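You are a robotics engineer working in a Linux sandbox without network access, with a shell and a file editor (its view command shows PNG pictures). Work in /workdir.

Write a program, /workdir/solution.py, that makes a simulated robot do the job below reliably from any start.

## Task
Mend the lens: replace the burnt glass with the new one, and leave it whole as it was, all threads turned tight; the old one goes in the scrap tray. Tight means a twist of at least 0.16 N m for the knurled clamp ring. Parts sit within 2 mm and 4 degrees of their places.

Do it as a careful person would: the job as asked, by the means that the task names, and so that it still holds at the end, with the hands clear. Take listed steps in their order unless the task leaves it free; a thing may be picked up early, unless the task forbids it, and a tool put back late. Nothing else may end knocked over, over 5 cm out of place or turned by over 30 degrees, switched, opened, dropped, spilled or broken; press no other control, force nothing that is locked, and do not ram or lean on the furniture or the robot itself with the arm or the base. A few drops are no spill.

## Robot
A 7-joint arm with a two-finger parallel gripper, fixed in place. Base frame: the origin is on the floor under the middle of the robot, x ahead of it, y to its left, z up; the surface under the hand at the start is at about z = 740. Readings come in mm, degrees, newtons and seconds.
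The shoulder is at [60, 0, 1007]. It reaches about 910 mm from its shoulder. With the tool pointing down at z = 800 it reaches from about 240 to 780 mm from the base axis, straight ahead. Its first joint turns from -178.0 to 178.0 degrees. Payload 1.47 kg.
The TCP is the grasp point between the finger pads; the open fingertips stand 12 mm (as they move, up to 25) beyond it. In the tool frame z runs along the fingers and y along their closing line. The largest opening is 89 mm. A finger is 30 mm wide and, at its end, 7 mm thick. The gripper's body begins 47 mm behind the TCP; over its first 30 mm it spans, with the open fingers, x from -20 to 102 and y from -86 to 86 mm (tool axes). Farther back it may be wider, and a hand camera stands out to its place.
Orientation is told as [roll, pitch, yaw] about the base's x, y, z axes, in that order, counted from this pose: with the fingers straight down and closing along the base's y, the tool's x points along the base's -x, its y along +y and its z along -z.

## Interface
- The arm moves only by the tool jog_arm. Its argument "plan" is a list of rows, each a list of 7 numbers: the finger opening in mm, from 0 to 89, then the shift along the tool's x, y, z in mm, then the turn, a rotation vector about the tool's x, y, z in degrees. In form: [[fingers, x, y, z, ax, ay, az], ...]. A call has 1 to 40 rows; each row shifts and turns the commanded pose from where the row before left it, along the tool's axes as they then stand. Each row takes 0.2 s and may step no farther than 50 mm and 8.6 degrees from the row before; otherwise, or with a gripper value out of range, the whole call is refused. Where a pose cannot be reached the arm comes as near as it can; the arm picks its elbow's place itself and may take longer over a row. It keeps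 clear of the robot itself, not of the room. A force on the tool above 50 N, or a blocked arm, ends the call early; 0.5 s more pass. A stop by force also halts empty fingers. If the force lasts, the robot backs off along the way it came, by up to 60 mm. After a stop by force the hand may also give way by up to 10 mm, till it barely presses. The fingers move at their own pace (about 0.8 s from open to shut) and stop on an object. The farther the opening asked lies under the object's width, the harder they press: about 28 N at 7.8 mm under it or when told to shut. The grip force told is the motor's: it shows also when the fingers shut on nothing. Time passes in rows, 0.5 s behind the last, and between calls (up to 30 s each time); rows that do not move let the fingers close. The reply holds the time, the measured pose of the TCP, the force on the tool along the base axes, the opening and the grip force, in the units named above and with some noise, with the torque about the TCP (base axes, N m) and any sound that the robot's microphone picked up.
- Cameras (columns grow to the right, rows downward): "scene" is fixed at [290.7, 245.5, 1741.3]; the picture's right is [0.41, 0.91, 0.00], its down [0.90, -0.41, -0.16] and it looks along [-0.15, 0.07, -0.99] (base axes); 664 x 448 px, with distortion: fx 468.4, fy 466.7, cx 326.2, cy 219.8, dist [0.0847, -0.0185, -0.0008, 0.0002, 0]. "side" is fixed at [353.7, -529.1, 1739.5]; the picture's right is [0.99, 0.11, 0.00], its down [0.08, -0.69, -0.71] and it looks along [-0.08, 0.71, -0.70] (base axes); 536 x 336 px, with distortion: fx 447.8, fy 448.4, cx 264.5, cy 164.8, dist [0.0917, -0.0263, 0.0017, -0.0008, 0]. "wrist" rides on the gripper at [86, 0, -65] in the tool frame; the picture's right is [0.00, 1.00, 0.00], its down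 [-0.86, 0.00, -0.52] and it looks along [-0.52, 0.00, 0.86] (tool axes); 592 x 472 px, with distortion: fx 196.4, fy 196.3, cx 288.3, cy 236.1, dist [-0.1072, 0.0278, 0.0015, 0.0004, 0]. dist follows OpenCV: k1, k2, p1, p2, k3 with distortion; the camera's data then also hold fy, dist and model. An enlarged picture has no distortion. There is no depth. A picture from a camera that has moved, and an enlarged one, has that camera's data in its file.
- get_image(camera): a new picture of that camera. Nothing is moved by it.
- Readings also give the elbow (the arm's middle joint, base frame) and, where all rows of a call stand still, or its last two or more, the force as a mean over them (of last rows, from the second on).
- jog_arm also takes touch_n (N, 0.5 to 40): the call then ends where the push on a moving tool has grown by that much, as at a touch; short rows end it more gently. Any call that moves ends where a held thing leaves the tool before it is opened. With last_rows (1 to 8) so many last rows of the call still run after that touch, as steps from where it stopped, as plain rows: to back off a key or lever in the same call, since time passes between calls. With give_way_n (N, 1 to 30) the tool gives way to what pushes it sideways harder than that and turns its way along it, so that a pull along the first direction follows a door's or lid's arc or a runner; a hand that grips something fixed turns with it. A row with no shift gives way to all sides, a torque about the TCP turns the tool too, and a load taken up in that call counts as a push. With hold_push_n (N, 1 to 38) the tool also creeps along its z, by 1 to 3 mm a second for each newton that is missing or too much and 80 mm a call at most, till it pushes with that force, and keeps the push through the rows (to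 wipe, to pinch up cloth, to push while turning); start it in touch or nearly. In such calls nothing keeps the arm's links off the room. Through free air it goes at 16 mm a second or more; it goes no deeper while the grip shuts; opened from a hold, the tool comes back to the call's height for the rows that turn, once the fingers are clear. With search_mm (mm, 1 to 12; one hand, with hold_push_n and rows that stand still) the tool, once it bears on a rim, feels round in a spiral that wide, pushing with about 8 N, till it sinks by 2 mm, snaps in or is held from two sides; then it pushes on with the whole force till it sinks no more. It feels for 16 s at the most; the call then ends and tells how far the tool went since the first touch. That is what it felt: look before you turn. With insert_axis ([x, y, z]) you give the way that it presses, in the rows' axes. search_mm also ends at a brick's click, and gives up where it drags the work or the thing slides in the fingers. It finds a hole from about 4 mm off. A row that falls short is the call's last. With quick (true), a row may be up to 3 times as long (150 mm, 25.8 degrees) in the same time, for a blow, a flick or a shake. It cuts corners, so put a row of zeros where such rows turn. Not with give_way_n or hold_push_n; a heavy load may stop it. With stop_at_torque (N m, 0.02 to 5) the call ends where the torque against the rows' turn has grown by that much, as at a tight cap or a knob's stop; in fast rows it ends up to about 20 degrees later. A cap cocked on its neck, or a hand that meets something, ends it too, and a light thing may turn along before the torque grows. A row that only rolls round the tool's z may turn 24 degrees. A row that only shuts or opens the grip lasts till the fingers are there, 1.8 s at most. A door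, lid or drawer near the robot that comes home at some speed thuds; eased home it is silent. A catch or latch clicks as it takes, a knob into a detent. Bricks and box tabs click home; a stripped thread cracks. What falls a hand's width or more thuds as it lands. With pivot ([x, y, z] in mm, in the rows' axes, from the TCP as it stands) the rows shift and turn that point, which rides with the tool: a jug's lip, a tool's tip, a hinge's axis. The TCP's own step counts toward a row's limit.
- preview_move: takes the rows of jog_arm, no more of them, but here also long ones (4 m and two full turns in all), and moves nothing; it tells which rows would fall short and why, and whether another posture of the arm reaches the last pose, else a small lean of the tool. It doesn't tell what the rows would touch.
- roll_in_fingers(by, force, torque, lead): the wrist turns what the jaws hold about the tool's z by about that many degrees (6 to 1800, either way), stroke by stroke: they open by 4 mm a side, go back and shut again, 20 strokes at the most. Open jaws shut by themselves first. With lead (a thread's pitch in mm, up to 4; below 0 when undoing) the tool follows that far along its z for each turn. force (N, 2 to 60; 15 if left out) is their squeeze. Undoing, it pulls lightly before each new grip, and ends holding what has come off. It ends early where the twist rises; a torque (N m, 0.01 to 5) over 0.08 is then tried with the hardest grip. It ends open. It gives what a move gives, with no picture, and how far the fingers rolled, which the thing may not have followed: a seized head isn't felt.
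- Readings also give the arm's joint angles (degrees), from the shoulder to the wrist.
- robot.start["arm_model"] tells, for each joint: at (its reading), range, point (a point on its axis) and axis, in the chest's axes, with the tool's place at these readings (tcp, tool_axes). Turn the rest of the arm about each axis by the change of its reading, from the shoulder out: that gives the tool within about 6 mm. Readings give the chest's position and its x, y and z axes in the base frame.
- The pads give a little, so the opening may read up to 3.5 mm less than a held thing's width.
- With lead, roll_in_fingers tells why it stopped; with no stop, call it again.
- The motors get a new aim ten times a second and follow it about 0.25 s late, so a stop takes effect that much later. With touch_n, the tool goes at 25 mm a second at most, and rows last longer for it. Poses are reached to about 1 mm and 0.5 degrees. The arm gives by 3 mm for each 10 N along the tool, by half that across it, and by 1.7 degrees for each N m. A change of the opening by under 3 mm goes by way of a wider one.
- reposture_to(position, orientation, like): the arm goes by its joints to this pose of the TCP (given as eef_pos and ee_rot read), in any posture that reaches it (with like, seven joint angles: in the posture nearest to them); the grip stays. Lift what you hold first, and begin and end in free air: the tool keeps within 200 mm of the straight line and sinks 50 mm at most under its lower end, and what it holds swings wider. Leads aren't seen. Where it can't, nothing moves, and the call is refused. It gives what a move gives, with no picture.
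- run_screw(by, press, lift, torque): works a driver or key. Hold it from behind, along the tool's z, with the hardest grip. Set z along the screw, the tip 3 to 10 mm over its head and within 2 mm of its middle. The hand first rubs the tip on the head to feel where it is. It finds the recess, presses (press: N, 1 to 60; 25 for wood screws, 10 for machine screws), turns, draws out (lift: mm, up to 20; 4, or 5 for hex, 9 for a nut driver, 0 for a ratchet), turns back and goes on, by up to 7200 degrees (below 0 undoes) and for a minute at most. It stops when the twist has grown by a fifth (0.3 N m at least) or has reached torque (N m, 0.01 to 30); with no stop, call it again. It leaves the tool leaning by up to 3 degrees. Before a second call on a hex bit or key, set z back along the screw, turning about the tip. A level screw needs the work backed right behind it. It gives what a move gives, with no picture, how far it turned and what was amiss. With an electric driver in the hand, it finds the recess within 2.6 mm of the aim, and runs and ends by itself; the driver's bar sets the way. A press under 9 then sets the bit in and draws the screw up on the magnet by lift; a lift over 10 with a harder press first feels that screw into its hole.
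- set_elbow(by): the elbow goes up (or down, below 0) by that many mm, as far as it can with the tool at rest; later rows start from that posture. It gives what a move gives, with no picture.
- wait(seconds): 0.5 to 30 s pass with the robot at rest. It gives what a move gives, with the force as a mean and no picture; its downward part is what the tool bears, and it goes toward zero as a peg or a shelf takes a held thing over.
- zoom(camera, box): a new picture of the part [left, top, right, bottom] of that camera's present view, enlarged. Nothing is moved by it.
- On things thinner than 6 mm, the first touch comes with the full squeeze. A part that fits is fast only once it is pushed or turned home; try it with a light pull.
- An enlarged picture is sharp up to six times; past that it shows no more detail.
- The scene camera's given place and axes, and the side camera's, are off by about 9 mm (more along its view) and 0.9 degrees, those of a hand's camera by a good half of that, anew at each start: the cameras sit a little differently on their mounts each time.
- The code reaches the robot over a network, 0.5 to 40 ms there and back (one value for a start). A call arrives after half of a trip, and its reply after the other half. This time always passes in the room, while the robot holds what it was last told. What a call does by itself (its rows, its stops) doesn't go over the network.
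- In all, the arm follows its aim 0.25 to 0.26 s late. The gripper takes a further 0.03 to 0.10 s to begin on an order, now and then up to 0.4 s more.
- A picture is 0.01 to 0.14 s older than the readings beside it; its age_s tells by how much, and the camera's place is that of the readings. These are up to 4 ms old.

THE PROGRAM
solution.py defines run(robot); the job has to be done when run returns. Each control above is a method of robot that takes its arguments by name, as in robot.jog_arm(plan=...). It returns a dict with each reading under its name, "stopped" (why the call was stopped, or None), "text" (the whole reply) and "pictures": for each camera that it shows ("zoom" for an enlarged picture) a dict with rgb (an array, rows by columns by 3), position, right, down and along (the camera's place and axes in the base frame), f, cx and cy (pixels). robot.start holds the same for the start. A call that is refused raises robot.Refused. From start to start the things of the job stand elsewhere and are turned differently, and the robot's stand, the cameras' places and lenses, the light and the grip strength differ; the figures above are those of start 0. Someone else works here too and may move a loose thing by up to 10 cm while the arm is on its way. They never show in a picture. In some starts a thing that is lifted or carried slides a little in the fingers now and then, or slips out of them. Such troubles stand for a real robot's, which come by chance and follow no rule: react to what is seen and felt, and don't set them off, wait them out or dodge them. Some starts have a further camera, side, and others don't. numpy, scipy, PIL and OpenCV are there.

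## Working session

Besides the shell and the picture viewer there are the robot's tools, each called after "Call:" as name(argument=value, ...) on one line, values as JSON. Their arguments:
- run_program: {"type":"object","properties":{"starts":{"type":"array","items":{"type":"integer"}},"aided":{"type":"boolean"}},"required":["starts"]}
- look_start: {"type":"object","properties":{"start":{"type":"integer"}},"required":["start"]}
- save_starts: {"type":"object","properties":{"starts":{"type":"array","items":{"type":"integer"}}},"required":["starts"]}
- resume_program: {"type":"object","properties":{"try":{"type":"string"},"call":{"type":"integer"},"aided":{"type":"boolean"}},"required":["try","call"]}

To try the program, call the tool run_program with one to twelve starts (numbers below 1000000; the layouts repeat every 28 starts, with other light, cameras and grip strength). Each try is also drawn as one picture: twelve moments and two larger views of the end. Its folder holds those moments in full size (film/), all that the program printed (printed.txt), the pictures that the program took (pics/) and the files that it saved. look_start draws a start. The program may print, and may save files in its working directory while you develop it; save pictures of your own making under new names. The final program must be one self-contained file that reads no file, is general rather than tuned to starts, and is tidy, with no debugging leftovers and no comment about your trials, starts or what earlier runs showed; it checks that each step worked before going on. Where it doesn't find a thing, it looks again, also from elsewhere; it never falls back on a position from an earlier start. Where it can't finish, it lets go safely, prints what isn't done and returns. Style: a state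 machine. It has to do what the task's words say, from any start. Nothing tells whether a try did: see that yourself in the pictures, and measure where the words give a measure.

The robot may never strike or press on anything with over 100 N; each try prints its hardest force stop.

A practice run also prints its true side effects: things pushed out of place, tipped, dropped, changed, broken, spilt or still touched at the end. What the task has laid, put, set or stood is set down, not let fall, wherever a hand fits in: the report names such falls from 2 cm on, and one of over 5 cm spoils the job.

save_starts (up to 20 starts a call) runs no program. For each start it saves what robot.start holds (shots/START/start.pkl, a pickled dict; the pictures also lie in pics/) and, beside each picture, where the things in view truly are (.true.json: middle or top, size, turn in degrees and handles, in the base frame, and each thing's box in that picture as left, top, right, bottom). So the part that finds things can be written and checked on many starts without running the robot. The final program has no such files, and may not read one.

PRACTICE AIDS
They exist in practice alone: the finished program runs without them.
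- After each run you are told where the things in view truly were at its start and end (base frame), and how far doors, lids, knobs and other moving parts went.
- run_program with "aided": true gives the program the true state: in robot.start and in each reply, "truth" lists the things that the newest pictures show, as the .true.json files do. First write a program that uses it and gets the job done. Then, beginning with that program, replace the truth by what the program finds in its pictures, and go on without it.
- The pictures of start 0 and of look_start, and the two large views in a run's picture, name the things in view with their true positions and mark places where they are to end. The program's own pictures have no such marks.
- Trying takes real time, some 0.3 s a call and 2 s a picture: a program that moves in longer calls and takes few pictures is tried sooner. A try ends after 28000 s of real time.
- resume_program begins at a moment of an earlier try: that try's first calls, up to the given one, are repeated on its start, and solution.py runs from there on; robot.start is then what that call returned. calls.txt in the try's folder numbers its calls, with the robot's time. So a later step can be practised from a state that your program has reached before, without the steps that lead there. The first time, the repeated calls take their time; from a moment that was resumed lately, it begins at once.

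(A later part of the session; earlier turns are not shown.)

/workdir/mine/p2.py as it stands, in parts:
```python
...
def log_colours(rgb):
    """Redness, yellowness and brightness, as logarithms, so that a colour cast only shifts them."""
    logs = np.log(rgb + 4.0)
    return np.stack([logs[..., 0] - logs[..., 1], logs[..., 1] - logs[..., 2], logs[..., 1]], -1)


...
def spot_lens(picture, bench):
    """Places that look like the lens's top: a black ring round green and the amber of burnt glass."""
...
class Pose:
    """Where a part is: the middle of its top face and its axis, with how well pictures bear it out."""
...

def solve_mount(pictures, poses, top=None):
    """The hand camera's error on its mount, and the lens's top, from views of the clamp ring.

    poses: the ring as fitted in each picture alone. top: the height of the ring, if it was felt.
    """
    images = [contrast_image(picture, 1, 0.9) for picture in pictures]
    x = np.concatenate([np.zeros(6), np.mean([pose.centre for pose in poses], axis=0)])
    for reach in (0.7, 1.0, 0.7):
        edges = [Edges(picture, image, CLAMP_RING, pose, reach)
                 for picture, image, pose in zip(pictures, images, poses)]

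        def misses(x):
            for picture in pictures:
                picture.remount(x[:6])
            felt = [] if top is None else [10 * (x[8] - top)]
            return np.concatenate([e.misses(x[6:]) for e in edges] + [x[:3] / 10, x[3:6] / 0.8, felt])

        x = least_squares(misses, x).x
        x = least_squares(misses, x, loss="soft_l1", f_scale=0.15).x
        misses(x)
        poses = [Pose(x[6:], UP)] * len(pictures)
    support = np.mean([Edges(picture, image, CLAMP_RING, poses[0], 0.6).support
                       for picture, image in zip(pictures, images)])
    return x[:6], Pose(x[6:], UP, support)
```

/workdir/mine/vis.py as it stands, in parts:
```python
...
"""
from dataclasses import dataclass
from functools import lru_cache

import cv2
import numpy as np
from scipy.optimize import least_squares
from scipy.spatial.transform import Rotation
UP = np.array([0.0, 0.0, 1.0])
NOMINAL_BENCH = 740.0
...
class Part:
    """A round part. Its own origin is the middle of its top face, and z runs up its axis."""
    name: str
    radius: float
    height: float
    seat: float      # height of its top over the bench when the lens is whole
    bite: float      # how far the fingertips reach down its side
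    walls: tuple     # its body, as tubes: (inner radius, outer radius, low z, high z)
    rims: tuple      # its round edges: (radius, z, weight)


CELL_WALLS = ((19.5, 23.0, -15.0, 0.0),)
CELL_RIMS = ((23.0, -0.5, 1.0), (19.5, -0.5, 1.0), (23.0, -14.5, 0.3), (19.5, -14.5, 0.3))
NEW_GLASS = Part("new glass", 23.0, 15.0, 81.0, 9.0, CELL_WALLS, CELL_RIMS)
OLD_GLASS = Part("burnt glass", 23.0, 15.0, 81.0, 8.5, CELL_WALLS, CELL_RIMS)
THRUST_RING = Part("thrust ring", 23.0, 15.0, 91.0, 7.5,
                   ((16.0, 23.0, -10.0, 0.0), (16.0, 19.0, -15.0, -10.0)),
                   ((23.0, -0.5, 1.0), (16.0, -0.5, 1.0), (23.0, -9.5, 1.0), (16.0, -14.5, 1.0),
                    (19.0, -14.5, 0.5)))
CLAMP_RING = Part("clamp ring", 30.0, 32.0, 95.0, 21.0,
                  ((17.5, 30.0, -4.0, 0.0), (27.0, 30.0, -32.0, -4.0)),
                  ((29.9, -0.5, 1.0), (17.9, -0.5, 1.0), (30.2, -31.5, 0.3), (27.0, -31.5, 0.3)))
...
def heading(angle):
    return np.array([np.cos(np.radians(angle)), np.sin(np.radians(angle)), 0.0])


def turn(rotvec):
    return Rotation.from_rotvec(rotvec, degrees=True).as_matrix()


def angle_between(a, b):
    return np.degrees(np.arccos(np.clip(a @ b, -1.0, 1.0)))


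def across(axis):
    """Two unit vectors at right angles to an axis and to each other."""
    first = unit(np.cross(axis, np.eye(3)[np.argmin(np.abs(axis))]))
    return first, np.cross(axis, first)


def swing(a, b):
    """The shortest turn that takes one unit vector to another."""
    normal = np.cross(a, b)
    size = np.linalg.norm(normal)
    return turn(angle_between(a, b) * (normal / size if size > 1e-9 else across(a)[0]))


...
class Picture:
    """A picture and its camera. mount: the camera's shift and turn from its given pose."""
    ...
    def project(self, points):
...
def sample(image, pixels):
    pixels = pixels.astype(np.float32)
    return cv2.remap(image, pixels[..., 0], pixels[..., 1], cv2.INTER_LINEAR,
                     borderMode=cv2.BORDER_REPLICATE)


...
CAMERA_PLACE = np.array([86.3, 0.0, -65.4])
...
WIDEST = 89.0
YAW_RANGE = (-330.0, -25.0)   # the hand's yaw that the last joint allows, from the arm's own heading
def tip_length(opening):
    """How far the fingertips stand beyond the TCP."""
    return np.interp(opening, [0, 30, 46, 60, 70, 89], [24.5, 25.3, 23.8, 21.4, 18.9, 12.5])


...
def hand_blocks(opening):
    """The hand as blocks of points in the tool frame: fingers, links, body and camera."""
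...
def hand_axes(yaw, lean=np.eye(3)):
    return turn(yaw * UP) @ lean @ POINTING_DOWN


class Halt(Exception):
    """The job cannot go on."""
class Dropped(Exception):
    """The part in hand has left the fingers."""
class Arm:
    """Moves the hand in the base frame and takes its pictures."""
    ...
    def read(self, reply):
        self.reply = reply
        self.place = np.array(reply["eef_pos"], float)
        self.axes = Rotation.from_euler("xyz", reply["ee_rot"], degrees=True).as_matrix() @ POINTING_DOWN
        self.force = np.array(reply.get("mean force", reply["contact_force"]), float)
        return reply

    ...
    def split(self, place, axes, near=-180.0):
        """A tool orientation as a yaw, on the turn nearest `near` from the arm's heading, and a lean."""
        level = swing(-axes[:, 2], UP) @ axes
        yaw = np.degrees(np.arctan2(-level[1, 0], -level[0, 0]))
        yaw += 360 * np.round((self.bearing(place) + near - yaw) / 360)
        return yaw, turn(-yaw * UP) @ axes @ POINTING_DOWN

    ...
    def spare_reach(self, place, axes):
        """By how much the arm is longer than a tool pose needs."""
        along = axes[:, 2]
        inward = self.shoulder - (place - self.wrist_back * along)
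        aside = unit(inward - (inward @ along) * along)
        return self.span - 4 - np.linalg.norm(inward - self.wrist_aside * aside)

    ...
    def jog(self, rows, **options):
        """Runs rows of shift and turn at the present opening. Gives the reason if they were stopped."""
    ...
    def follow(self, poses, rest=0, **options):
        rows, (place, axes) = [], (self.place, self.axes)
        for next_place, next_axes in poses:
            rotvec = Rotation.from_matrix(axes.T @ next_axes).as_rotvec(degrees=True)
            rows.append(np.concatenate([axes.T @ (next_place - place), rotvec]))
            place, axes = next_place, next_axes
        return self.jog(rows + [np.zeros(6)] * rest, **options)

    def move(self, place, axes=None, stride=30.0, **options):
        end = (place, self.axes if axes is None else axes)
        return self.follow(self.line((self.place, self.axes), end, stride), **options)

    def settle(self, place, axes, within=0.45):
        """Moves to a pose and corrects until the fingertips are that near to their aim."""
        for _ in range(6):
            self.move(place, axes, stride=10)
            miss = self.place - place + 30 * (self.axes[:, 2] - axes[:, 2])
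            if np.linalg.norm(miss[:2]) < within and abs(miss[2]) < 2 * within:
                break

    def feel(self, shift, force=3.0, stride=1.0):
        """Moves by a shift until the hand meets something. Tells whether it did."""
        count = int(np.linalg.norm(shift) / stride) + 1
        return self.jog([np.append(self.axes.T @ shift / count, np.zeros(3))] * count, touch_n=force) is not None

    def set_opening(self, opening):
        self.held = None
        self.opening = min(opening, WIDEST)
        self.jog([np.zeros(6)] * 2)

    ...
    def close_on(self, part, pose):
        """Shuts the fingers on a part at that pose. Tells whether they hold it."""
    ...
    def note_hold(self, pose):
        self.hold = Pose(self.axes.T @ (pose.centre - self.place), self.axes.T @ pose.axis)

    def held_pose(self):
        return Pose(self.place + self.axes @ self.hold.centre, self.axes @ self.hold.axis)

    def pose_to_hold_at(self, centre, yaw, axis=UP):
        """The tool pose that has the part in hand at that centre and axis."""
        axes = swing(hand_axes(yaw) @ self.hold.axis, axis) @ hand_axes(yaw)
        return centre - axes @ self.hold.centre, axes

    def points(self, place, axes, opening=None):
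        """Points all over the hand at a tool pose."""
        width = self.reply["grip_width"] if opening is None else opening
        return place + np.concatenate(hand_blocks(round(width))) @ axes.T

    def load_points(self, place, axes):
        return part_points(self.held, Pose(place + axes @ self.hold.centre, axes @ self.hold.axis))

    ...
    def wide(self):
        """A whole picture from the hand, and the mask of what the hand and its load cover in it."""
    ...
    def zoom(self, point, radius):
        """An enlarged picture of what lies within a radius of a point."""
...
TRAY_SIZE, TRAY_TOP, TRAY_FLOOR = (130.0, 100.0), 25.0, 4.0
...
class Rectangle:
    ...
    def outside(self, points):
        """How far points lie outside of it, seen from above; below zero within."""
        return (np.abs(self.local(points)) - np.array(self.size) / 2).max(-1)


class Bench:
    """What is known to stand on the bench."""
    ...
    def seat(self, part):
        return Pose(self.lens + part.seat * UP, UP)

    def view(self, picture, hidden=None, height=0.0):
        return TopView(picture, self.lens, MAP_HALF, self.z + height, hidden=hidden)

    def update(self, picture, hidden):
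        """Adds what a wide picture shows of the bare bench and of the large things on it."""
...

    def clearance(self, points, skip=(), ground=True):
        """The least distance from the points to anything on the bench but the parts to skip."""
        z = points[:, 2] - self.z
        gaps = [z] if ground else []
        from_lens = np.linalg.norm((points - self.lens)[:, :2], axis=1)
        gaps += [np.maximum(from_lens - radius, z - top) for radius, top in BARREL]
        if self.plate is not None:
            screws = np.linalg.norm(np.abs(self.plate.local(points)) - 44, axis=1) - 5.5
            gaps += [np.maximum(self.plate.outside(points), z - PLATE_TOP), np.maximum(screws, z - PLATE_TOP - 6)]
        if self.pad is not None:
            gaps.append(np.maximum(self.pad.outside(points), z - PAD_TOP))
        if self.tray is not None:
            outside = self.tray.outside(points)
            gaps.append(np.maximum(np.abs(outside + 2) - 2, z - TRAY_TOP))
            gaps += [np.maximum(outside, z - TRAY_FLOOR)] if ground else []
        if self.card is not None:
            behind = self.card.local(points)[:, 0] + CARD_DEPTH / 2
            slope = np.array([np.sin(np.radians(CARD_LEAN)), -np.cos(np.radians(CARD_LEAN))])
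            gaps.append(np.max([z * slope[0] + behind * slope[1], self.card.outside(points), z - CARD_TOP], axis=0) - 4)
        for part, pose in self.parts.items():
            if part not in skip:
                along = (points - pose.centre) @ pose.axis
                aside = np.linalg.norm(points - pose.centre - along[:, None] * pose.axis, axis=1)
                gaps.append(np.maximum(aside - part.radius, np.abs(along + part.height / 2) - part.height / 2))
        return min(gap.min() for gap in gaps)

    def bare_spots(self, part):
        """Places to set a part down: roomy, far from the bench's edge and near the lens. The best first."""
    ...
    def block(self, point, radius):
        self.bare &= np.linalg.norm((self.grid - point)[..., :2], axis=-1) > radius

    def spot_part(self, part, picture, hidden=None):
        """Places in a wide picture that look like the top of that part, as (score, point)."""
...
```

View /workdir/mine/a.png

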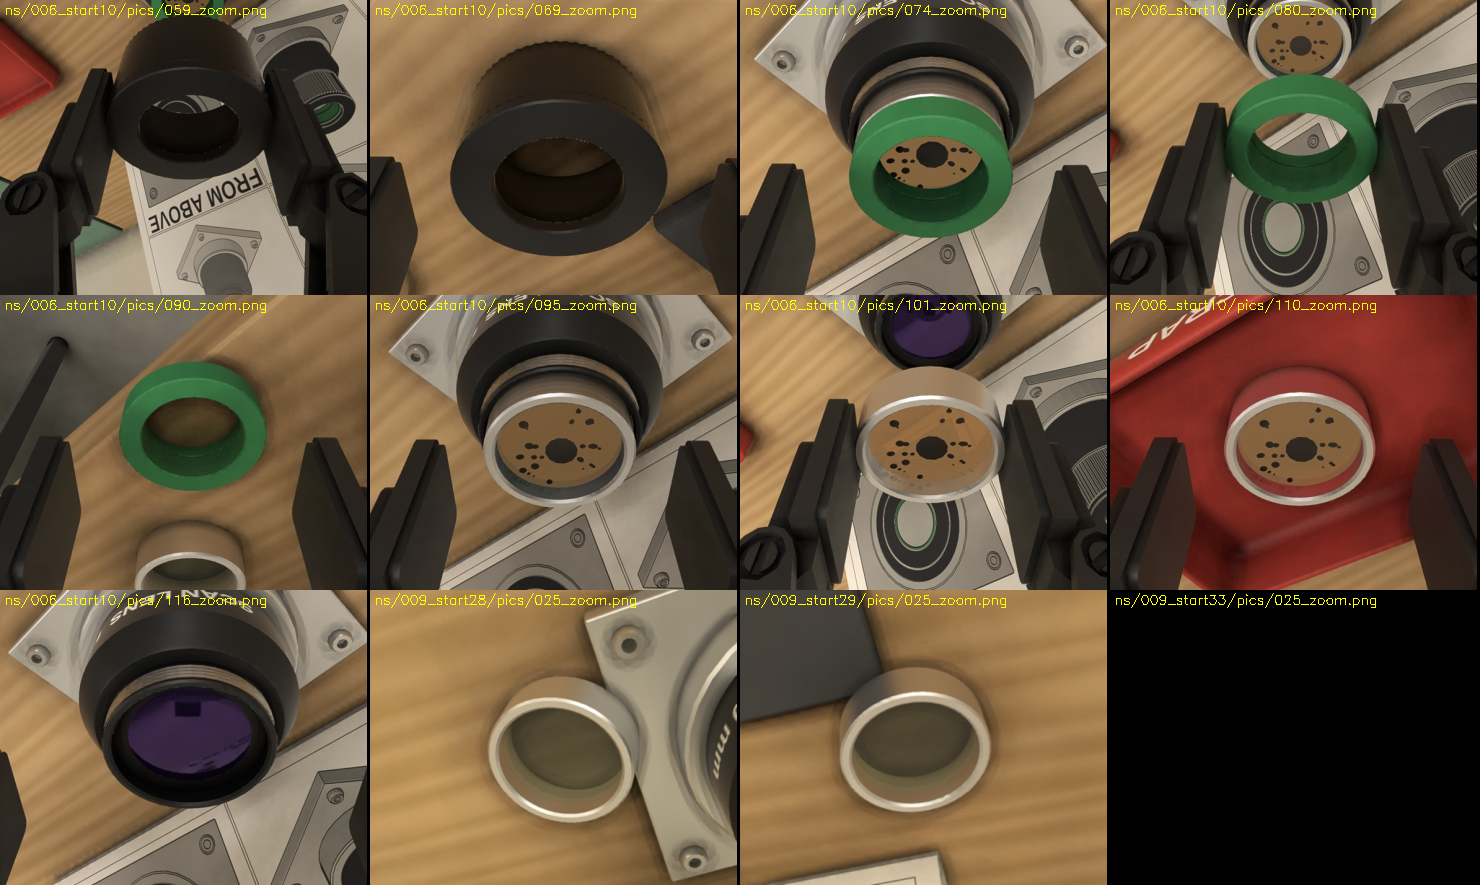

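```bash
cd /workdir/mine; python3 - <<'E'
s=open('p1.py').read()
s=s.replace('''from dataclasses import dataclass
from functools import lru_cache
''','''from collections import Counter
from dataclasses import dataclass
from enum import Enum, auto
from functools import lru_cache
from itertools import product
''')
s=s.replace('''    bite: float      # how far''','''    sunk: float      # how far it has to rise from there to be clear of the lens
    bite: float      # how far''')
s=s.replace('23.0, 15.0, 81.0, 9.0','23.0, 15.0, 81.0, 5.0, 8.5').replace('23.0, 15.0, 81.0, 8.5, CELL','23.0, 15.0, 81.0, 5.0, 8.5, CELL')
s=s.replace('23.0, 15.0, 91.0, 7.5','23.0, 15.0, 91.0, 5.0, 7.5').replace('30.0, 32.0, 95.0, 21.0','30.0, 32.0, 95.0, 28.0, 21.0')
open('p1.py','w').write(s)

s=open('p2.py').read()
s=s.replace('''def solve_mount(''','''def face_colour(picture, pose, radii, depth=0.0):
    """The colour, as log_colours gives it, of circles on a part's top face or that far below it."""
    first, second = across(pose.axis)
    theta = np.linspace(0, 2 * np.pi, 36, endpoint=False)[:, None]
    spokes = np.cos(theta) * first + np.sin(theta) * second
    points = pose.centre - depth * pose.axis + np.multiply.outer(radii, spokes)
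    return np.median(log_colours(sample(picture.rgb, picture.project(points))).reshape(-1, 3), axis=0)


def looks_burnt(picture, pose):
    """Whether the pane of a glass at that pose is amber round a black spot."""
    spot, pane = (face_colour(picture, pose, radii, PANE_DEPTH) for radii in ([1, 2, 3], [8, 10, 12]))
    return pane[2] - spot[2] > 0.4 and pane[0] + pane[1] - spot[0] - spot[1] > 0.25


def looks_like(part, picture, pose):
    """Whether the thing at that pose has the colours of the part."""
    red, _, bright = face_colour(picture, pose, [part.radius - 2.5, part.radius - 1.5])
    if part is THRUST_RING:
        return red < -0.35
    if part is CLAMP_RING:
        return abs(red) < 0.3 and bright < 4.6
    return red > -0.2 and bright > 4.4 and looks_burnt(picture, pose) == (part is OLD_GLASS)


def solve_mount(''')
open('p2.py','w').write(s)
s=open('p1.py').read()
s=s.replace('''CELL_WALLS =''','''PANE_DEPTH = 5.0
CELL_WALLS =''',1)
open('p1.py','w').write(s)

s=open('p3.py').read()
s=s.replace('''        """The least distance from the points to anything on the bench but the parts to skip."""''','''        """The distance of each point from the nearest thing on the bench but the parts to skip."""''')
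s=s.replace('''        return min(gap.min() for gap in gaps)''','''        return np.min(gaps, axis=0)''')
s=s.replace('''    def clearance(self, points, skip=(), ground=True):''','''    def clearance(self, points, skip=()):''')
s=s.replace('''        gaps = [z] if ground else []
''','''        gaps = [z]
''')
s=s.replace('''            gaps.append(np.maximum(np.abs(outside + 2) - 2, z - TRAY_TOP))
            gaps += [np.maximum(outside, z - TRAY_FLOOR)] if ground else []
''','''            gaps += [np.maximum(np.abs(outside + 2) - 5, z - TRAY_TOP), np.maximum(outside, z - TRAY_FLOOR)]
''')
a=s.index('    def points(self, place, axes, opening=None):'); b=s.index('    def load_points(')
s=s[:a]+s[b:]
open('p3.py','w').write(s)
E
grep -n "Part(" p1.py
cat > p4.py <<'E'


# ---------------------------------------------------------------------------- the job

THREAD_PITCH = 1.6
THREAD_LENGTH = 5.0     # how far the clamp ring stands above its seat where its thread begins
TIGHT = 0.24            # the twist to reach: half as much again as is asked
HOVER = 30.0            # how far the fingertips wait above a grip
FINGER_ROOM = 14.0      # how much wider than a part the fingers open
LEAST_SUPPORT = 0.42

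# Places to look from: (direction from the lens, counted from the arm's heading; distance; height)
VIEWPOINTS = ((180, 100, 285), (90, 40, 190), (270, 40, 190), (135, 190, 200), (225, 190, 200),
              (100, 260, 200), (260, 260, 200), (180, 230, 230))


class Goal(Enum):
    ASIDE = "set aside"
    TRAY = "laid in the scrap tray"
    LENS = "fitted to the lens"


STEPS = ((CLAMP_RING, Goal.ASIDE), (THRUST_RING, Goal.ASIDE), (OLD_GLASS, Goal.TRAY),
         (NEW_GLASS, Goal.LENS), (THRUST_RING, Goal.LENS), (CLAMP_RING, Goal.LENS))


class State(Enum):
    FIND_LENS = auto()
    CALIBRATE = auto()
    SURVEY = auto()
    APPROACH = auto()
    SEARCH = auto()
    GRASP = auto()
    UNSCREW = auto()
    CARRY = auto()
    SET_DOWN = auto()
    INSERT = auto()
    SCREW_ON = auto()
    CHECK = auto()
    INSPECT = auto()
    DONE = auto()


class Job:
    """The state machine. Each state is the method of the same name, and gives the next state."""

    def __init__(self, robot):
        self.robot = robot
        self.arm = Arm(robot)
        self.bench = None
        self.lens_guess = None
        self.steps = list(STEPS)
        self.target = None        # the pose that the part in hand is to rest at
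        self.visits = Counter()   # how often each state was entered in the present step

    @property
    def part(self):
        return self.steps[0][0]

    @property
    def goal(self):
        return self.steps[0][1]

    def run(self):
        state = State.FIND_LENS
        try:
            while state is not State.DONE:
                self.visits[state] += 1
                if self.visits[state] > 8:
                    raise Halt(f"too many tries in state {state.name}")
                try:
                    state = getattr(self, state.name.lower())()
                except Dropped:
                    print(f"The {self.part.name} slipped out of the fingers.")
                    self.bench.parts.pop(self.part, None)
                    state = State.SEARCH
        except (Halt, self.robot.Refused) as reason:
            self.give_up(reason)

    # ------------------------------------------------------------------------ moving and looking

    def room(self, place, axes, opening, skip=()):
        """How far the hand at a tool pose is from everything, less a margin that grows from the fingertips up."""
        points = np.concatenate(hand_blocks(round(opening)))
        margins = np.clip(0.15 * (tip_length(opening) - 14 - points[:, 2]), 0, 8)
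        gaps = self.bench.clearance(place + points @ axes.T, skip) - margins
        return min(gaps.min(), self.arm.spare_reach(place, axes))

    def headroom(self, place, axes):
        """By how much a tool pose must be raised for the hand and its load to travel through it."""
        arm, lift = self.arm, 0.0
        points = place + np.concatenate(hand_blocks(round(arm.reply["grip_width"]))) @ axes.T
        if arm.held is not None:
            points = np.concatenate([points, arm.load_points(place, axes)])
        while True:
            lifted = points + lift * UP
            lack = max(9 - self.bench.clearance(lifted).min(), self.bench.z + 34 - lifted[:, 2].min())
            if lack <= 0:
                return lift
            lift += max(lack, 3.0)

    def travel(self, place, axes):
        """Goes to a tool pose or, where that lies low, to above it; lifted on the way to clear everything."""
        arm = self.arm
        line = [(arm.place, arm.axes)] + arm.line((arm.place, arm.axes), (place, axes), stride=15)
        heights = np.array([pose[0][2] + self.headroom(*pose) for pose in line])
        heights = np.minimum(np.maximum.accumulate(heights), np.maximum.accumulate(heights[::-1])[::-1])
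        last = heights[-1]
        heights = maximum_filter1d(heights, 3)
        corners = [(np.append(pose[0][:2], z), pose[1]) for pose, z in zip(line + line[-1:], [*heights, last])]
        poses = []
        for start, end in zip(line[:1] + corners, corners):
            count = int(np.linalg.norm(end[0] - start[0]) / 20) + 1
            poses += [(start[0] + (end[0] - start[0]) * k / count, end[1]) for k in range(1, count + 1)]
        stopped = arm.follow(poses, rest=1)
        if stopped:
            raise Halt(f"the arm was {stopped}")

    def look(self, part, guesses, reach):
        """The pose of a part that lies within `reach` of one of the guesses, if an enlarged picture shows it."""
        picture = self.arm.zoom(guesses[0].centre - part.height / 3 * UP, part.radius + reach + 12)
        pose = fit_part(picture, part, guesses, reach)
        return pose if pose.support > LEAST_SUPPORT and looks_like(part, picture, pose) else None

    def look_near(self, part, pose, reach):
        """Looks for a part about a pose, lying flat or propped up on something."""
        tilted = [Pose(pose.centre + 3 * UP, turn(14 * heading(angle)) @ UP) for angle in range(0, 360, 45)]
        return self.look(part, [pose, Pose(pose.centre, UP), Pose(pose.centre + 7 * UP, UP)] + tilted, reach)

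    def viewpoints(self):
        """Takes the hand to one place after another from where the bench is in view."""
        arm, bench = self.arm, self.bench
        for direction, distance, height in VIEWPOINTS:
            direction += arm.bearing(bench.lens)
            place = bench.lens + distance * heading(direction) + height * UP
            yaw = min(arm.yaws(place, 5), key=lambda yaw: (angle_between(heading(yaw + 180), heading(direction)), -yaw))
            if self.room(place, hand_axes(yaw), WIDEST) > 5:
                self.travel(place, hand_axes(yaw))
                yield

    def spot(self, part, picture, hidden):
        """Tries the likely places of a wide picture for a loose part. Tells whether it is found."""
        for _, point in self.bench.spot_part(part, picture, hidden):
            pose = self.look_near(part, Pose(point - 2 * UP, UP), 18)
            if pose is not None:
                self.bench.parts[part] = pose
                return True
        return False

    def in_lens(self, part, pose, rise=0.0):
        """Whether a pose is the part's place in the lens, or at most that far above it."""
        miss = pose.centre - self.bench.seat(part).centre
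        return np.linalg.norm(miss[:2]) < 1.6 and -1.8 < miss[2] < 1.8 + rise and pose.tilt < 3.5

    def in_tray(self, pose):
        tray = self.bench.tray
        return tray.outside(pose.centre) < -15 and pose.centre[2] < self.bench.z + TRAY_TOP and pose.tilt < 10

    # ------------------------------------------------------------------------ getting ready

    def find_lens(self):
        """Aims the hand camera at what looks like the lens, and else scans all round."""
        arm = self.arm
        sightings = [sighting for data in self.robot.start["pictures"].values()
                     for sighting in spot_lens(Picture(data), NOMINAL_BENCH)]
        guesses = [point for _, point in sorted(sightings, key=lambda sighting: -sighting[0])
                   if 250 < np.linalg.norm((point - arm.shoulder)[:2]) < 760]
        top = NOMINAL_BENCH + CLAMP_RING.seat
        guesses += [np.append((arm.shoulder + 560 * heading(arm.bearing(arm.place) + angle))[:2], top)
                    for angle in (-40, -75, 0, 40)]
        for guess in guesses:
            bearing = arm.bearing(guess)
            arm.move(guess - 100 * heading(bearing) + 200 * UP, hand_axes(bearing - 30))
            for _, point in spot_lens(arm.wide()[0], NOMINAL_BENCH):
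                pose = self.look(CLAMP_RING, [Pose(point, UP)], 25)
                if pose is not None and pose.tilt < 10:
                    self.lens_guess = point
                    return State.CALIBRATE
        raise Halt("the lens was not found")

    def calibrate(self):
        """Views the clamp ring from all round and feels its top: that gives the lens's place and the camera's."""
        arm, top = self.arm, self.lens_guess
        bearing = arm.bearing(top)
        pictures, poses = [], []
        for yaw, height in ((-30, 100), (-30, 45), (-110, 45), (-190, 45), (-190, 95), (-270, 45)):
            arm.move(top + height * UP, hand_axes(bearing + yaw), stride=20, rest=1)
            picture = arm.zoom(top - 10 * UP, 52)
            pose = fit_part(picture, CLAMP_RING, [Pose(top + dz * UP, UP) for dz in (-12, 0, 12)], 20, level=True)
            if pose.support > LEAST_SUPPORT:
                pictures.append(picture)
                poses.append(pose)
        if len(poses) < 4:
            return State.FIND_LENS
        top = solve_mount(pictures, poses)[1].centre
        gap = 2 * THRUST_RING.radius
        arm.set_opening(gap)
        arm.settle(top + (tip_length(gap) + 10) * UP, arm.axes, within=1)
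        if not arm.feel(-20 * UP):
            raise Halt("the top of the lens was not felt")
        felt = arm.place[2] - tip_length(gap)
        arm.move(arm.place + 25 * UP)
        arm.set_opening(WIDEST)
        mount, pose = solve_mount(pictures, poses, felt)
        if pose.support < LEAST_SUPPORT:
            return State.FIND_LENS
        arm.mount = mount
        self.bench = Bench(pose.centre)
        return State.SURVEY

    def survey(self):
        """Maps the bench, and makes sure of the tray and the new glass before the lens is opened."""
        bench = self.bench
        for _ in self.viewpoints():
            picture, hidden = self.arm.wide()
            bench.update(picture, hidden)
            if (NEW_GLASS in bench.parts or self.spot(NEW_GLASS, picture, hidden)) and bench.tray is not None:
                return State.APPROACH
        raise Halt(f"the {'scrap tray' if bench.tray is None else NEW_GLASS.name} was not found")

    # ------------------------------------------------------------------------ picking up

    def plan_grip(self, part, pose):
        """The tool pose and opening to take a part with, and the room that this leaves the hand."""
        arm, width = self.arm, 2 * part.radius
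        yaws = arm.yaws(pose.centre)
        if part is CLAMP_RING and self.in_lens(part, pose, THREAD_LENGTH):
            yaws = sorted(yaws)[2:]
        options = sorted(product(enumerate(yaws), (0, 10, -10, 20, -20, 30, -30), (FINGER_ROOM, 6)),
                         key=lambda option: option[0][0] + 2 * abs(option[1]) - 2 * option[2])
        wanted = 0.5 if self.in_lens(part, pose, THREAD_LENGTH) else 3.0
        best = (-np.inf,)
        for (_, yaw), pitch, spare in options:
            axes = swing(UP, pose.axis) @ hand_axes(yaw) @ turn([0, pitch, 0])
            place = pose.centre - (part.bite - 0.1 * abs(pitch)) * pose.axis - tip_length(width) * axes[:, 2]
            above = place - (HOVER + part.bite) * axes[:, 2]
            sight = np.linspace(above + axes @ CAMERA_PLACE, pose.centre, 12)[:-2]
            room = min(self.room(place, axes, width, [part]), self.room(place, axes, width + spare, [part]),
                       self.room(above, axes, width + spare), self.bench.clearance(sight, [part]).min())
            if room > best[0]:
                best = (room, place, axes, width + spare)
            if room >= wanted:
                break
        return best

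    def approach(self):
        """Goes to just above the part and looks at it from there."""
        arm, part = self.arm, self.part
        expected = self.bench.parts[part]
        _, place, axes, opening = self.plan_grip(part, expected)
        arm.set_opening(opening)
        self.travel(place - (HOVER + part.bite) * axes[:, 2], axes)
        pose = self.look(part, [expected], 8) or self.look_near(part, expected, 25)
        if pose is None:
            del self.bench.parts[part]
            return State.SEARCH
        self.bench.parts[part] = self.bench.seat(part) if self.in_lens(part, pose) else pose
        moved = np.linalg.norm(pose.centre - expected.centre) > 6 or angle_between(pose.axis, expected.axis) > 6
        return State.APPROACH if moved else State.GRASP

    def search(self):
        """Looks for a part that is not where it was: from here first, then from all round."""
        arm, bench, part = self.arm, self.bench, self.part
        arm.set_opening(WIDEST)
        arm.move(arm.place + max(0, bench.z + 170 - arm.place[2]) * UP, stride=15)
        for _ in chain([None], self.viewpoints()):
            picture, hidden = arm.wide()
            bench.update(picture, hidden)
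            if self.spot(part, picture, hidden):
                return State.APPROACH
            pose = self.look_near(part, Pose(bench.seat(part).centre + 3 * UP, UP), 18)
            if pose is not None:
                bench.parts[part] = pose
                return State.APPROACH
        raise Halt(f"the {part.name} was not found")

    def grasp(self):
        """Takes the part and lifts it, if it comes freely."""
        arm, part = self.arm, self.part
        pose = self.bench.parts[part]
        room, place, axes, opening = self.plan_grip(part, pose)
        if room < 0:
            raise Halt(f"the fingers cannot get at the {part.name}")
        if angle_between(axes[:, 0], arm.axes[:, 0]) > 10:
            self.travel(place - (HOVER + part.bite) * axes[:, 2], axes)
        if not self.take(part, pose, place, axes, opening):
            return State.APPROACH
        if self.comes_away():
            return State.CARRY
        if part is CLAMP_RING:
            return State.UNSCREW
        raise Halt(f"the {part.name} is stuck")

    def take(self, part, pose, place, axes, opening):
        """Lowers the fingers round a part and shuts them. Backs off if they do not hold it."""
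        arm = self.arm
        arm.set_opening(opening)
        arm.settle(place - (part.bite + 6) * axes[:, 2], axes, within=0.7)
        if not arm.move(place, axes, stride=3, touch_n=4.0):
            arm.settle(place, axes)
            if arm.close_on(part, pose):
                return True
            arm.set_opening(opening)
        arm.move(place - HOVER * axes[:, 2], stride=10)
        return False

    def comes_away(self):
        """Pulls lightly at the part in hand. If it stays fast, the hand goes back to rest."""
        arm, start = self.arm, self.arm.place
        if arm.feel(8 * UP, force=7.0):
            arm.move(start)
            return False
        self.bench.parts.pop(arm.held, None)
        return True

    # ------------------------------------------------------------------------ the thread

    def twist(self, angle, step, **options):
        """Turns the clamp ring along its thread; clockwise, to tighten it, for an angle above zero."""
        arm, pivot = self.arm, self.arm.held_pose().centre
        angles = np.linspace(0, angle, int(np.ceil(abs(angle) / step)) + 1)[1:]
        return arm.follow([(pivot + turn(-a * UP) @ (arm.place - pivot) - THREAD_PITCH * a / 360 * UP,
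                            turn(-a * UP) @ arm.axes) for a in angles], **options)

    def swing_left(self, tighten):
        """How far the wrist can still turn."""
        yaw = self.arm.yaw - self.arm.bearing(self.arm.place)
        return yaw - YAW_RANGE[0] if tighten else YAW_RANGE[1] - yaw

    def regrip(self, tighten):
        """Lets go of the clamp ring and takes it again with the wrist turned back."""
        arm, width = self.arm, 2 * CLAMP_RING.radius
        pose = Pose(np.append(self.bench.lens[:2], arm.held_pose().centre[2]), UP)
        self.bench.parts[CLAMP_RING] = pose
        arm.set_opening(width + FINGER_ROOM)
        place = pose.centre + (tip_length(width) - CLAMP_RING.bite) * UP
        axes = hand_axes(arm.bearing(place) + (YAW_RANGE[1] - 25 if tighten else YAW_RANGE[0] + 25))
        arm.settle(place, axes)
        if not arm.close_on(CLAMP_RING, pose):
            raise Dropped()

    def unscrew(self):
        """Turns the clamp ring back, stroke by stroke, until it comes off."""
        for _ in range(9):
            if self.swing_left(tighten=False) < 120:
                self.regrip(tighten=False)
            self.twist(-10, 2.0)
            if self.twist(25 - self.swing_left(tighten=False), 7.0):
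                raise Halt("the clamp ring does not turn")
            if self.comes_away():
                return State.CARRY
        raise Halt("the clamp ring does not come off")

    def twist_felt(self):
        """The steady twist on the ring in hand."""
        return np.mean([self.arm.read(self.robot.wait(seconds=0.5))["moment"][2] for _ in range(5)])

    def screw_on(self):
        """Turns the clamp ring down stroke by stroke, and then in small steps until it is tight."""
        arm = self.arm
        for _ in range(12):
            if self.swing_left(tighten=True) < 100:
                self.regrip(tighten=True)
            arm.move(arm.place - 1.0 * UP)
            if self.twist(min(self.swing_left(tighten=True) - 55, 200), 5.0, stop_at_torque=0.1):
                break
        else:
            raise Halt("the clamp ring does not take the thread")
        for _ in range(16):
            twist = self.twist_felt()
            if twist >= TIGHT:
                self.let_go(arm.held_pose())
                return State.CHECK
            self.twist(np.clip(80 * (TIGHT - twist), 2, 6), 2.0)
        return State.SCREW_ON

    # ------------------------------------------------------------------------ putting down

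    def targets(self):
        """The poses that the part in hand may rest at, the best first."""
        bench, part = self.bench, self.part
        if self.goal is Goal.LENS:
            return [Pose(bench.seat(part).centre + THREAD_LENGTH * (part is CLAMP_RING) * UP, UP)]
        if self.goal is Goal.ASIDE:
            return [Pose(point + part.height * UP, UP) for point in bench.bare_spots(part)[:60]]
        tray, outward = bench.tray, self.arm.bearing(bench.tray.middle)
        middle = np.append(tray.middle[:2], bench.z + TRAY_FLOOR + part.height)
        shifts = sorted(product((0, -14, 14, -28, 28), (0, -14, 14)), key=np.linalg.norm)
        return [Pose(middle + along * heading(tray.angle) + aside * heading(tray.angle + 90)
                     + part.radius * np.sin(np.radians(lean)) * UP, turn(-lean * heading(outward + 90)) @ UP)
                for lean in (0, 8, 16) for along, aside in shifts]

    def plan_release(self):
        """The best target that leaves the hand room to let go, with the hand's yaw there."""
        arm, part = self.arm, self.part
        wanted = 0.0 if self.goal is Goal.LENS else 2.0
        for target in self.targets():
            yaws = arm.yaws(target.centre)
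            if part is CLAMP_RING and self.goal is Goal.LENS:
                yaws = sorted(yaws)[::-1][1:]
            for yaw in yaws:
                place, axes = arm.pose_to_hold_at(target.centre, yaw, target.axis)
                if min(self.room(place, axes, 2 * part.radius), self.room(place + 40 * UP, axes, 2 * part.radius),
                       self.room(place, axes, 2 * part.radius + FINGER_ROOM)) >= wanted:
                    return target, yaw
        return None, None

    def measure_hold(self):
        """Sees how the part sits in the fingers. Tells whether the picture showed it."""
        arm = self.arm
        expected = arm.held_pose()
        guesses = [Pose(expected.centre + depth * arm.axes[:, 2], turn(pitch * arm.axes[:, 1]) @ expected.axis)
                   for depth in (0, 6, -4) for pitch in (0, 10, -10)]
        pose = self.look(arm.held, guesses, 10)
        if pose is None or abs((pose.centre - arm.place) @ arm.axes[:, 1]) > 3:
            return False
        arm.note_hold(pose)
        return True

    def carry(self):
        """Takes the part to above its target, and checks there how it is held."""
        arm, part = self.arm, self.part
        if self.goal is not Goal.LENS:
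            self.travel(arm.place, arm.axes)
            self.bench.update(*arm.wide())
        self.target, yaw = self.plan_release()
        if self.target is None:
            if self.goal is Goal.ASIDE:
                raise Halt(f"there is no room to set the {part.name} down")
            self.steps.insert(0, (part, Goal.ASIDE))
            return State.CARRY
        self.travel(*arm.pose_to_hold_at(self.target.centre + (part.sunk + 16) * UP, yaw, self.target.axis))
        if not self.measure_hold() and self.goal is Goal.LENS:
            self.steps.insert(0, (part, Goal.ASIDE))
            return State.CARRY
        return State.INSERT if self.goal is Goal.LENS else State.SET_DOWN

    def excess(self):
        """How far the part in hand stands above its target."""
        return self.arm.held_pose().centre[2] - self.target.centre[2]

    def let_go(self, pose):
        """Opens the fingers round a part that rests at that pose, and draws the hand back."""
        arm, part = self.arm, self.arm.held
        arm.set_opening(2 * part.radius + FINGER_ROOM)
        self.bench.parts[part] = pose
        arm.move(arm.place - (HOVER + part.bite) * arm.axes[:, 2], stride=8, rest=1)

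    def set_down(self):
        """Lowers the part until it rests on the bench or in the tray."""
        arm = self.arm
        place, axes = arm.pose_to_hold_at(self.target.centre + 5 * UP, arm.yaw, self.target.axis)
        arm.move(np.append(place[:2], arm.place[2]), axes, stride=10)
        if not arm.move(place, axes, stride=3, touch_n=3.0) and arm.feel(-12 * UP):
            self.let_go(arm.held_pose())
            return State.CHECK
        self.bench.block(self.target.centre, 30)
        return State.CARRY

    def insert(self):
        """Lowers the part into the lens. If it lands on a rim, it feels for the opening."""
        arm, part = self.arm, self.part
        entry = part.sunk - THREAD_LENGTH * (part is CLAMP_RING) + 2.5
        arm.settle(*arm.pose_to_hold_at(self.target.centre + entry * UP, arm.yaw))
        touched = arm.feel(-(entry + 3) * UP, force=4.0)
        if touched and 1.5 < self.excess() < 7:
            arm.jog([np.zeros(6)] * 3, hold_push_n=8.0, search_mm=2.5)
        if not touched or self.excess() > 1.5:
            return State.CARRY
        if part is CLAMP_RING:
            return State.SCREW_ON
        self.let_go(arm.held_pose())
        return State.CHECK

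    def check(self):
        """Looks whether the part has ended where it should; if not, it is taken up again."""
        bench, part = self.bench, self.part
        pose = self.look(part, [bench.parts[part]], 8) or self.look_near(part, bench.parts[part], 25)
        if pose is None:
            del bench.parts[part]
            return State.SEARCH
        bench.parts[part] = bench.seat(part) if self.in_lens(part, pose) else pose
        if (self.goal is Goal.LENS and not self.in_lens(part, pose)
                or self.goal is Goal.TRAY and not self.in_tray(pose)):
            return State.APPROACH
        print(f"The {part.name} is {self.goal.value}.")
        if self.steps[0] in STEPS:
            self.visits.clear()
        self.steps.pop(0)
        return State.APPROACH if self.steps else State.INSPECT

    # ------------------------------------------------------------------------ ending

    def inspect(self):
        """Takes the hand well clear."""
        self.arm.set_opening(WIDEST)
        next(self.viewpoints(), None)
        print("The lens is mended.")
        return State.DONE

    def give_up(self, reason):
        """Sets down what is held, takes the hand clear and tells what is left to do."""
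        print(f"Stopped: {reason}.")
        for part, goal in self.steps:
            print(f"Not done: the {part.name} is not {goal.value}.")


def run(robot):
    Job(robot).run()
E
python3 - <<'E'
s=open('/workdir/mine/p1.py').read()
s=s.replace('from itertools import product','from itertools import chain, product').replace('from scipy.optimize','from scipy.ndimage import maximum_filter1d\nfrom scipy.optimize')
open('/workdir/mine/p1.py','w').write(s)
s=open('/workdir/mine/p3.py').read()
s=s.replace('''    def move(self, place, axes=None, stride=30.0, **options):
        end = (place, self.axes if axes is None else axes)
        return self.follow(self.line((self.place, self.axes), end, stride), **options)''','''    def move(self, place, axes=None, stride=30.0, **options):
        end = (place, self.axes if axes is None else axes)
        return self.follow(self.line((self.place, self.axes), end, stride), **options)''')
open('/workdir/mine/p3.py','w').write(s)
E
cat > tail.py <<'E'


# ======================================================================= DEV ONLY
import pickle as _pk, time as _time, traceback as _tb
_LOG = open("log.txt", "w"); _REC = []; _TRUTH = {}
def _log(*a):
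    print(*a, file=_LOG, flush=True)
_print = print
def print(*a, **k):
    _print(*a, **k)
    if not k: _log("PRINT", *a)
_NAMES = {"new glass": "new glass", "burnt glass": "burnt glass", "thrust ring": "green thrust ring", "clamp ring": "knurled clamp ring"}
class _Proxy:
    def __init__(s, robot):
        s.r = robot; s.start = robot.start; s.Refused = robot.Refused; s.n = 0; s.note(robot.start)
    def note(s, r):
        for t in r.get("truth") or []:
            old = _TRUTH.get(t["name"]); _TRUTH[t["name"]] = t
            if old and "centre" in t and (np.abs(np.array(old["centre"]) - t["centre"]).max() > 1.5 or abs(old.get("tilt", 0) - t.get("tilt", 0)) > 1):
                _log("      TRUTH", t["name"], old["centre"], "->", t["centre"], "tilt", t.get("tilt"), "yaw", t.get("yaw"))
    def __getattr__(s, name):
        f = getattr(s.r, name)
        def call(**k):
            r = f(**k); s.n += 1
            opts = {a: b for a, b in k.items() if a != "plan"}
            if "plan" in k:
                P = np.array(k["plan"]); opts["rows"] = len(P); opts["g"] = P[-1, 0]; opts["d"] = np.round(P[:, 1:].sum(0), 1).tolist()
            if "eef_pos" in r and name != "get_image":
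                ex = [l for l in r["text"].split("\n") if not l.startswith(("chest", "elbow", "t:", "eef_pos", "ee_rot", "contact_force", "moment", "grip_", "joint", "mean force"))]
                _log(f"  {s.n} {name[:4]} {opts} t{r['t']} p{r['eef_pos']} r{r['ee_rot']} F{r.get('mean force', r['contact_force'])} Mz{r['moment'][2]} w{r['grip_width']} g{r['grip_force']} j7 {r['joint angles'][6]}", " | ".join(e[:150] for e in ex))
            else:
                _log(f"  {s.n} {name} {opts}")
            s.note(r)
            return r
        return call
_fit = fit_part
def fit_part(picture, part, guesses, reach, level=False, tries=3):
    t = _time.process_time(); pose = _fit(picture, part, guesses, reach, level, tries)
    T = _TRUTH.get(_NAMES[part.name]); mid = pose.centre - pose.axis * part.height / 2
    ok = looks_like(part, picture, pose)
    _log(f"    FIT {part.name} top {np.round(pose.centre, 2)} tilt {pose.tilt:.1f} sup {pose.support:.2f} like {ok} dguess {np.round(pose.centre - guesses[0].centre, 1)} cpu {_time.process_time() - t:.1f}",
         f"err {np.round(mid - T['centre'], 1)} ttilt {T.get('tilt')}" if T else "")
    _REC.append(dict(n=_P[0].n, part=part.name, jpg=cv2.imencode(".png", picture.rgb.astype(np.uint8))[1], pic={k: v for k, v in vars(picture).items() if k != "rgb"},
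                     guesses=[(g.centre, g.axis) for g in guesses], reach=reach, pose=(pose.centre, pose.axis, pose.support), truth=T, tcp=(_J[0].arm.place, _J[0].arm.axes), held=_J[0].arm.held is not None, w=_J[0].arm.reply["grip_width"]))
    return pose
_P = []; _J = []
def _wrap(name):
    f = getattr(Job, name)
    def g(self):
        _log(f"STATE {name} {self.steps[0][0].name if self.steps else ''} {self.steps[0][1].name if self.steps else ''} cpu {_time.process_time():.0f}")
        out = f(self)
        if name == "calibrate" and self.bench: _log("    LENS", np.round(self.bench.lens, 2), "mount", np.round(self.arm.mount, 2))
        if name == "survey": _log("    BENCH", *[(n, r and (np.round(r.middle[:2]).tolist(), r.angle)) for n, r in vars(self.bench).items() if n in ("plate", "pad", "tray", "card")])
        if name == "carry" and self.arm.hold: _log("    HOLD", np.round(self.arm.hold.centre, 2), np.round(self.arm.hold.axis, 3), "target", self.target and np.round(self.target.centre, 1))
        return out
    setattr(Job, name, g)
for _s in State:
    if _s is not State.DONE: _wrap(_s.name.lower())
def run(robot):
    _P.append(_Proxy(robot)); _J.append(Job(_P[0]))
    try:
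        _J[0].run()
    except Exception:
        _log(_tb.format_exc()); _print(_tb.format_exc())
    _pk.dump(_REC, open("fits.pkl", "wb"))
E
cat > build.sh <<'E'
#!/bin/bash
cd /workdir/mine; cat p1.py p2.py p3.py p4.py > vis.py
if [ "$1" = final ]; then cp vis.py ../solution.py; else cat vis.py tail.py > ../solution.py; fi
python3 -c "import ast;ast.parse(open('/workdir/solution.py').read())"; python3 -m pyflakes vis.py 2>/dev/null; wc -l vis.py
E
chmod +x build.sh; ./build.sh
```

```text
38:NEW_GLASS = Part("new glass", 23.0, 15.0, 81.0, 5.0, 8.5, CELL_WALLS, CELL_RIMS)
39:OLD_GLASS = Part("burnt glass", 23.0, 15.0, 81.0, 5.0, 8.5, CELL_WALLS, CELL_RIMS)
40:THRUST_RING = Part("thrust ring", 23.0, 15.0, 91.0, 5.0, 7.5,
44:CLAMP_RING = Part("clamp ring", 30.0, 32.0, 95.0, 28.0, 21.0,
1284 vis.py
```

```bash
cd /workdir/mine; wc -l p?.py
```

```text
  120 p1.py
  284 p2.py
  371 p3.py
  509 p4.py
 1284 total
```

Call:
run_program(starts=[28], aided=true)

```text
start 28: the program ran to its end; ended at 272 s after 165 calls; force stops 0; side effects: none; picture: runs/011_start28/film.png
truly, at the start (base frame, mm): new glass middle [302.0, 377.0, 753.0], turned -122.0 degrees; green thrust ring middle [258.0, 442.0, 824.0], turned -45.0 degrees; knurled clamp ring middle [258.0, 442.0, 819.0], turned -45.0 degrees; burnt glass middle [258.0, 442.0, 814.0], turned -45.0 degrees; lens scrap top [379.0, 178.0, 744.0], turned -26.0 degrees; lens leaflet middle [334.0, 603.0, 873.0], turned -43.0 degrees; rubber pad middle [124.0, 548.0, 744.0], turned -45.0 degrees; scrap tray middle [379.0, 178.0, 752.0], turned -26.0 degrees
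truly, at the end (base frame, mm): new glass middle [302.0, 377.0, 753.0], turned -122.0 degrees; green thrust ring middle [258.0, 442.0, 824.0], turned -45.0 degrees; knurled clamp ring middle [258.0, 442.0, 819.0], turned -45.0 degrees; burnt glass middle [258.0, 442.0, 814.0], turned -45.0 degrees; lens scrap top [379.0, 178.0, 744.0], turned -26.0 degrees; lens leaflet middle [334.0, 603.0, 873.0], turned -43.0 degrees; rubber pad middle [124.0, 548.0, 744.0], turned -45.0 degrees; scrap tray middle [379.0, 178.0, 752.0], turned -26.0 degrees
Stopped: too many tries in state FIND_LENS.
Not done: the clamp ring is not set aside.
Not done: the thrust ring is not set aside.
Not done: the burnt glass is not laid in the scrap tray.
Not done: the new glass is not fitted to the lens.
Not done: the thrust ring is not fitted to the lens.
Not done: the clamp ring is not fitted to the lens.
```

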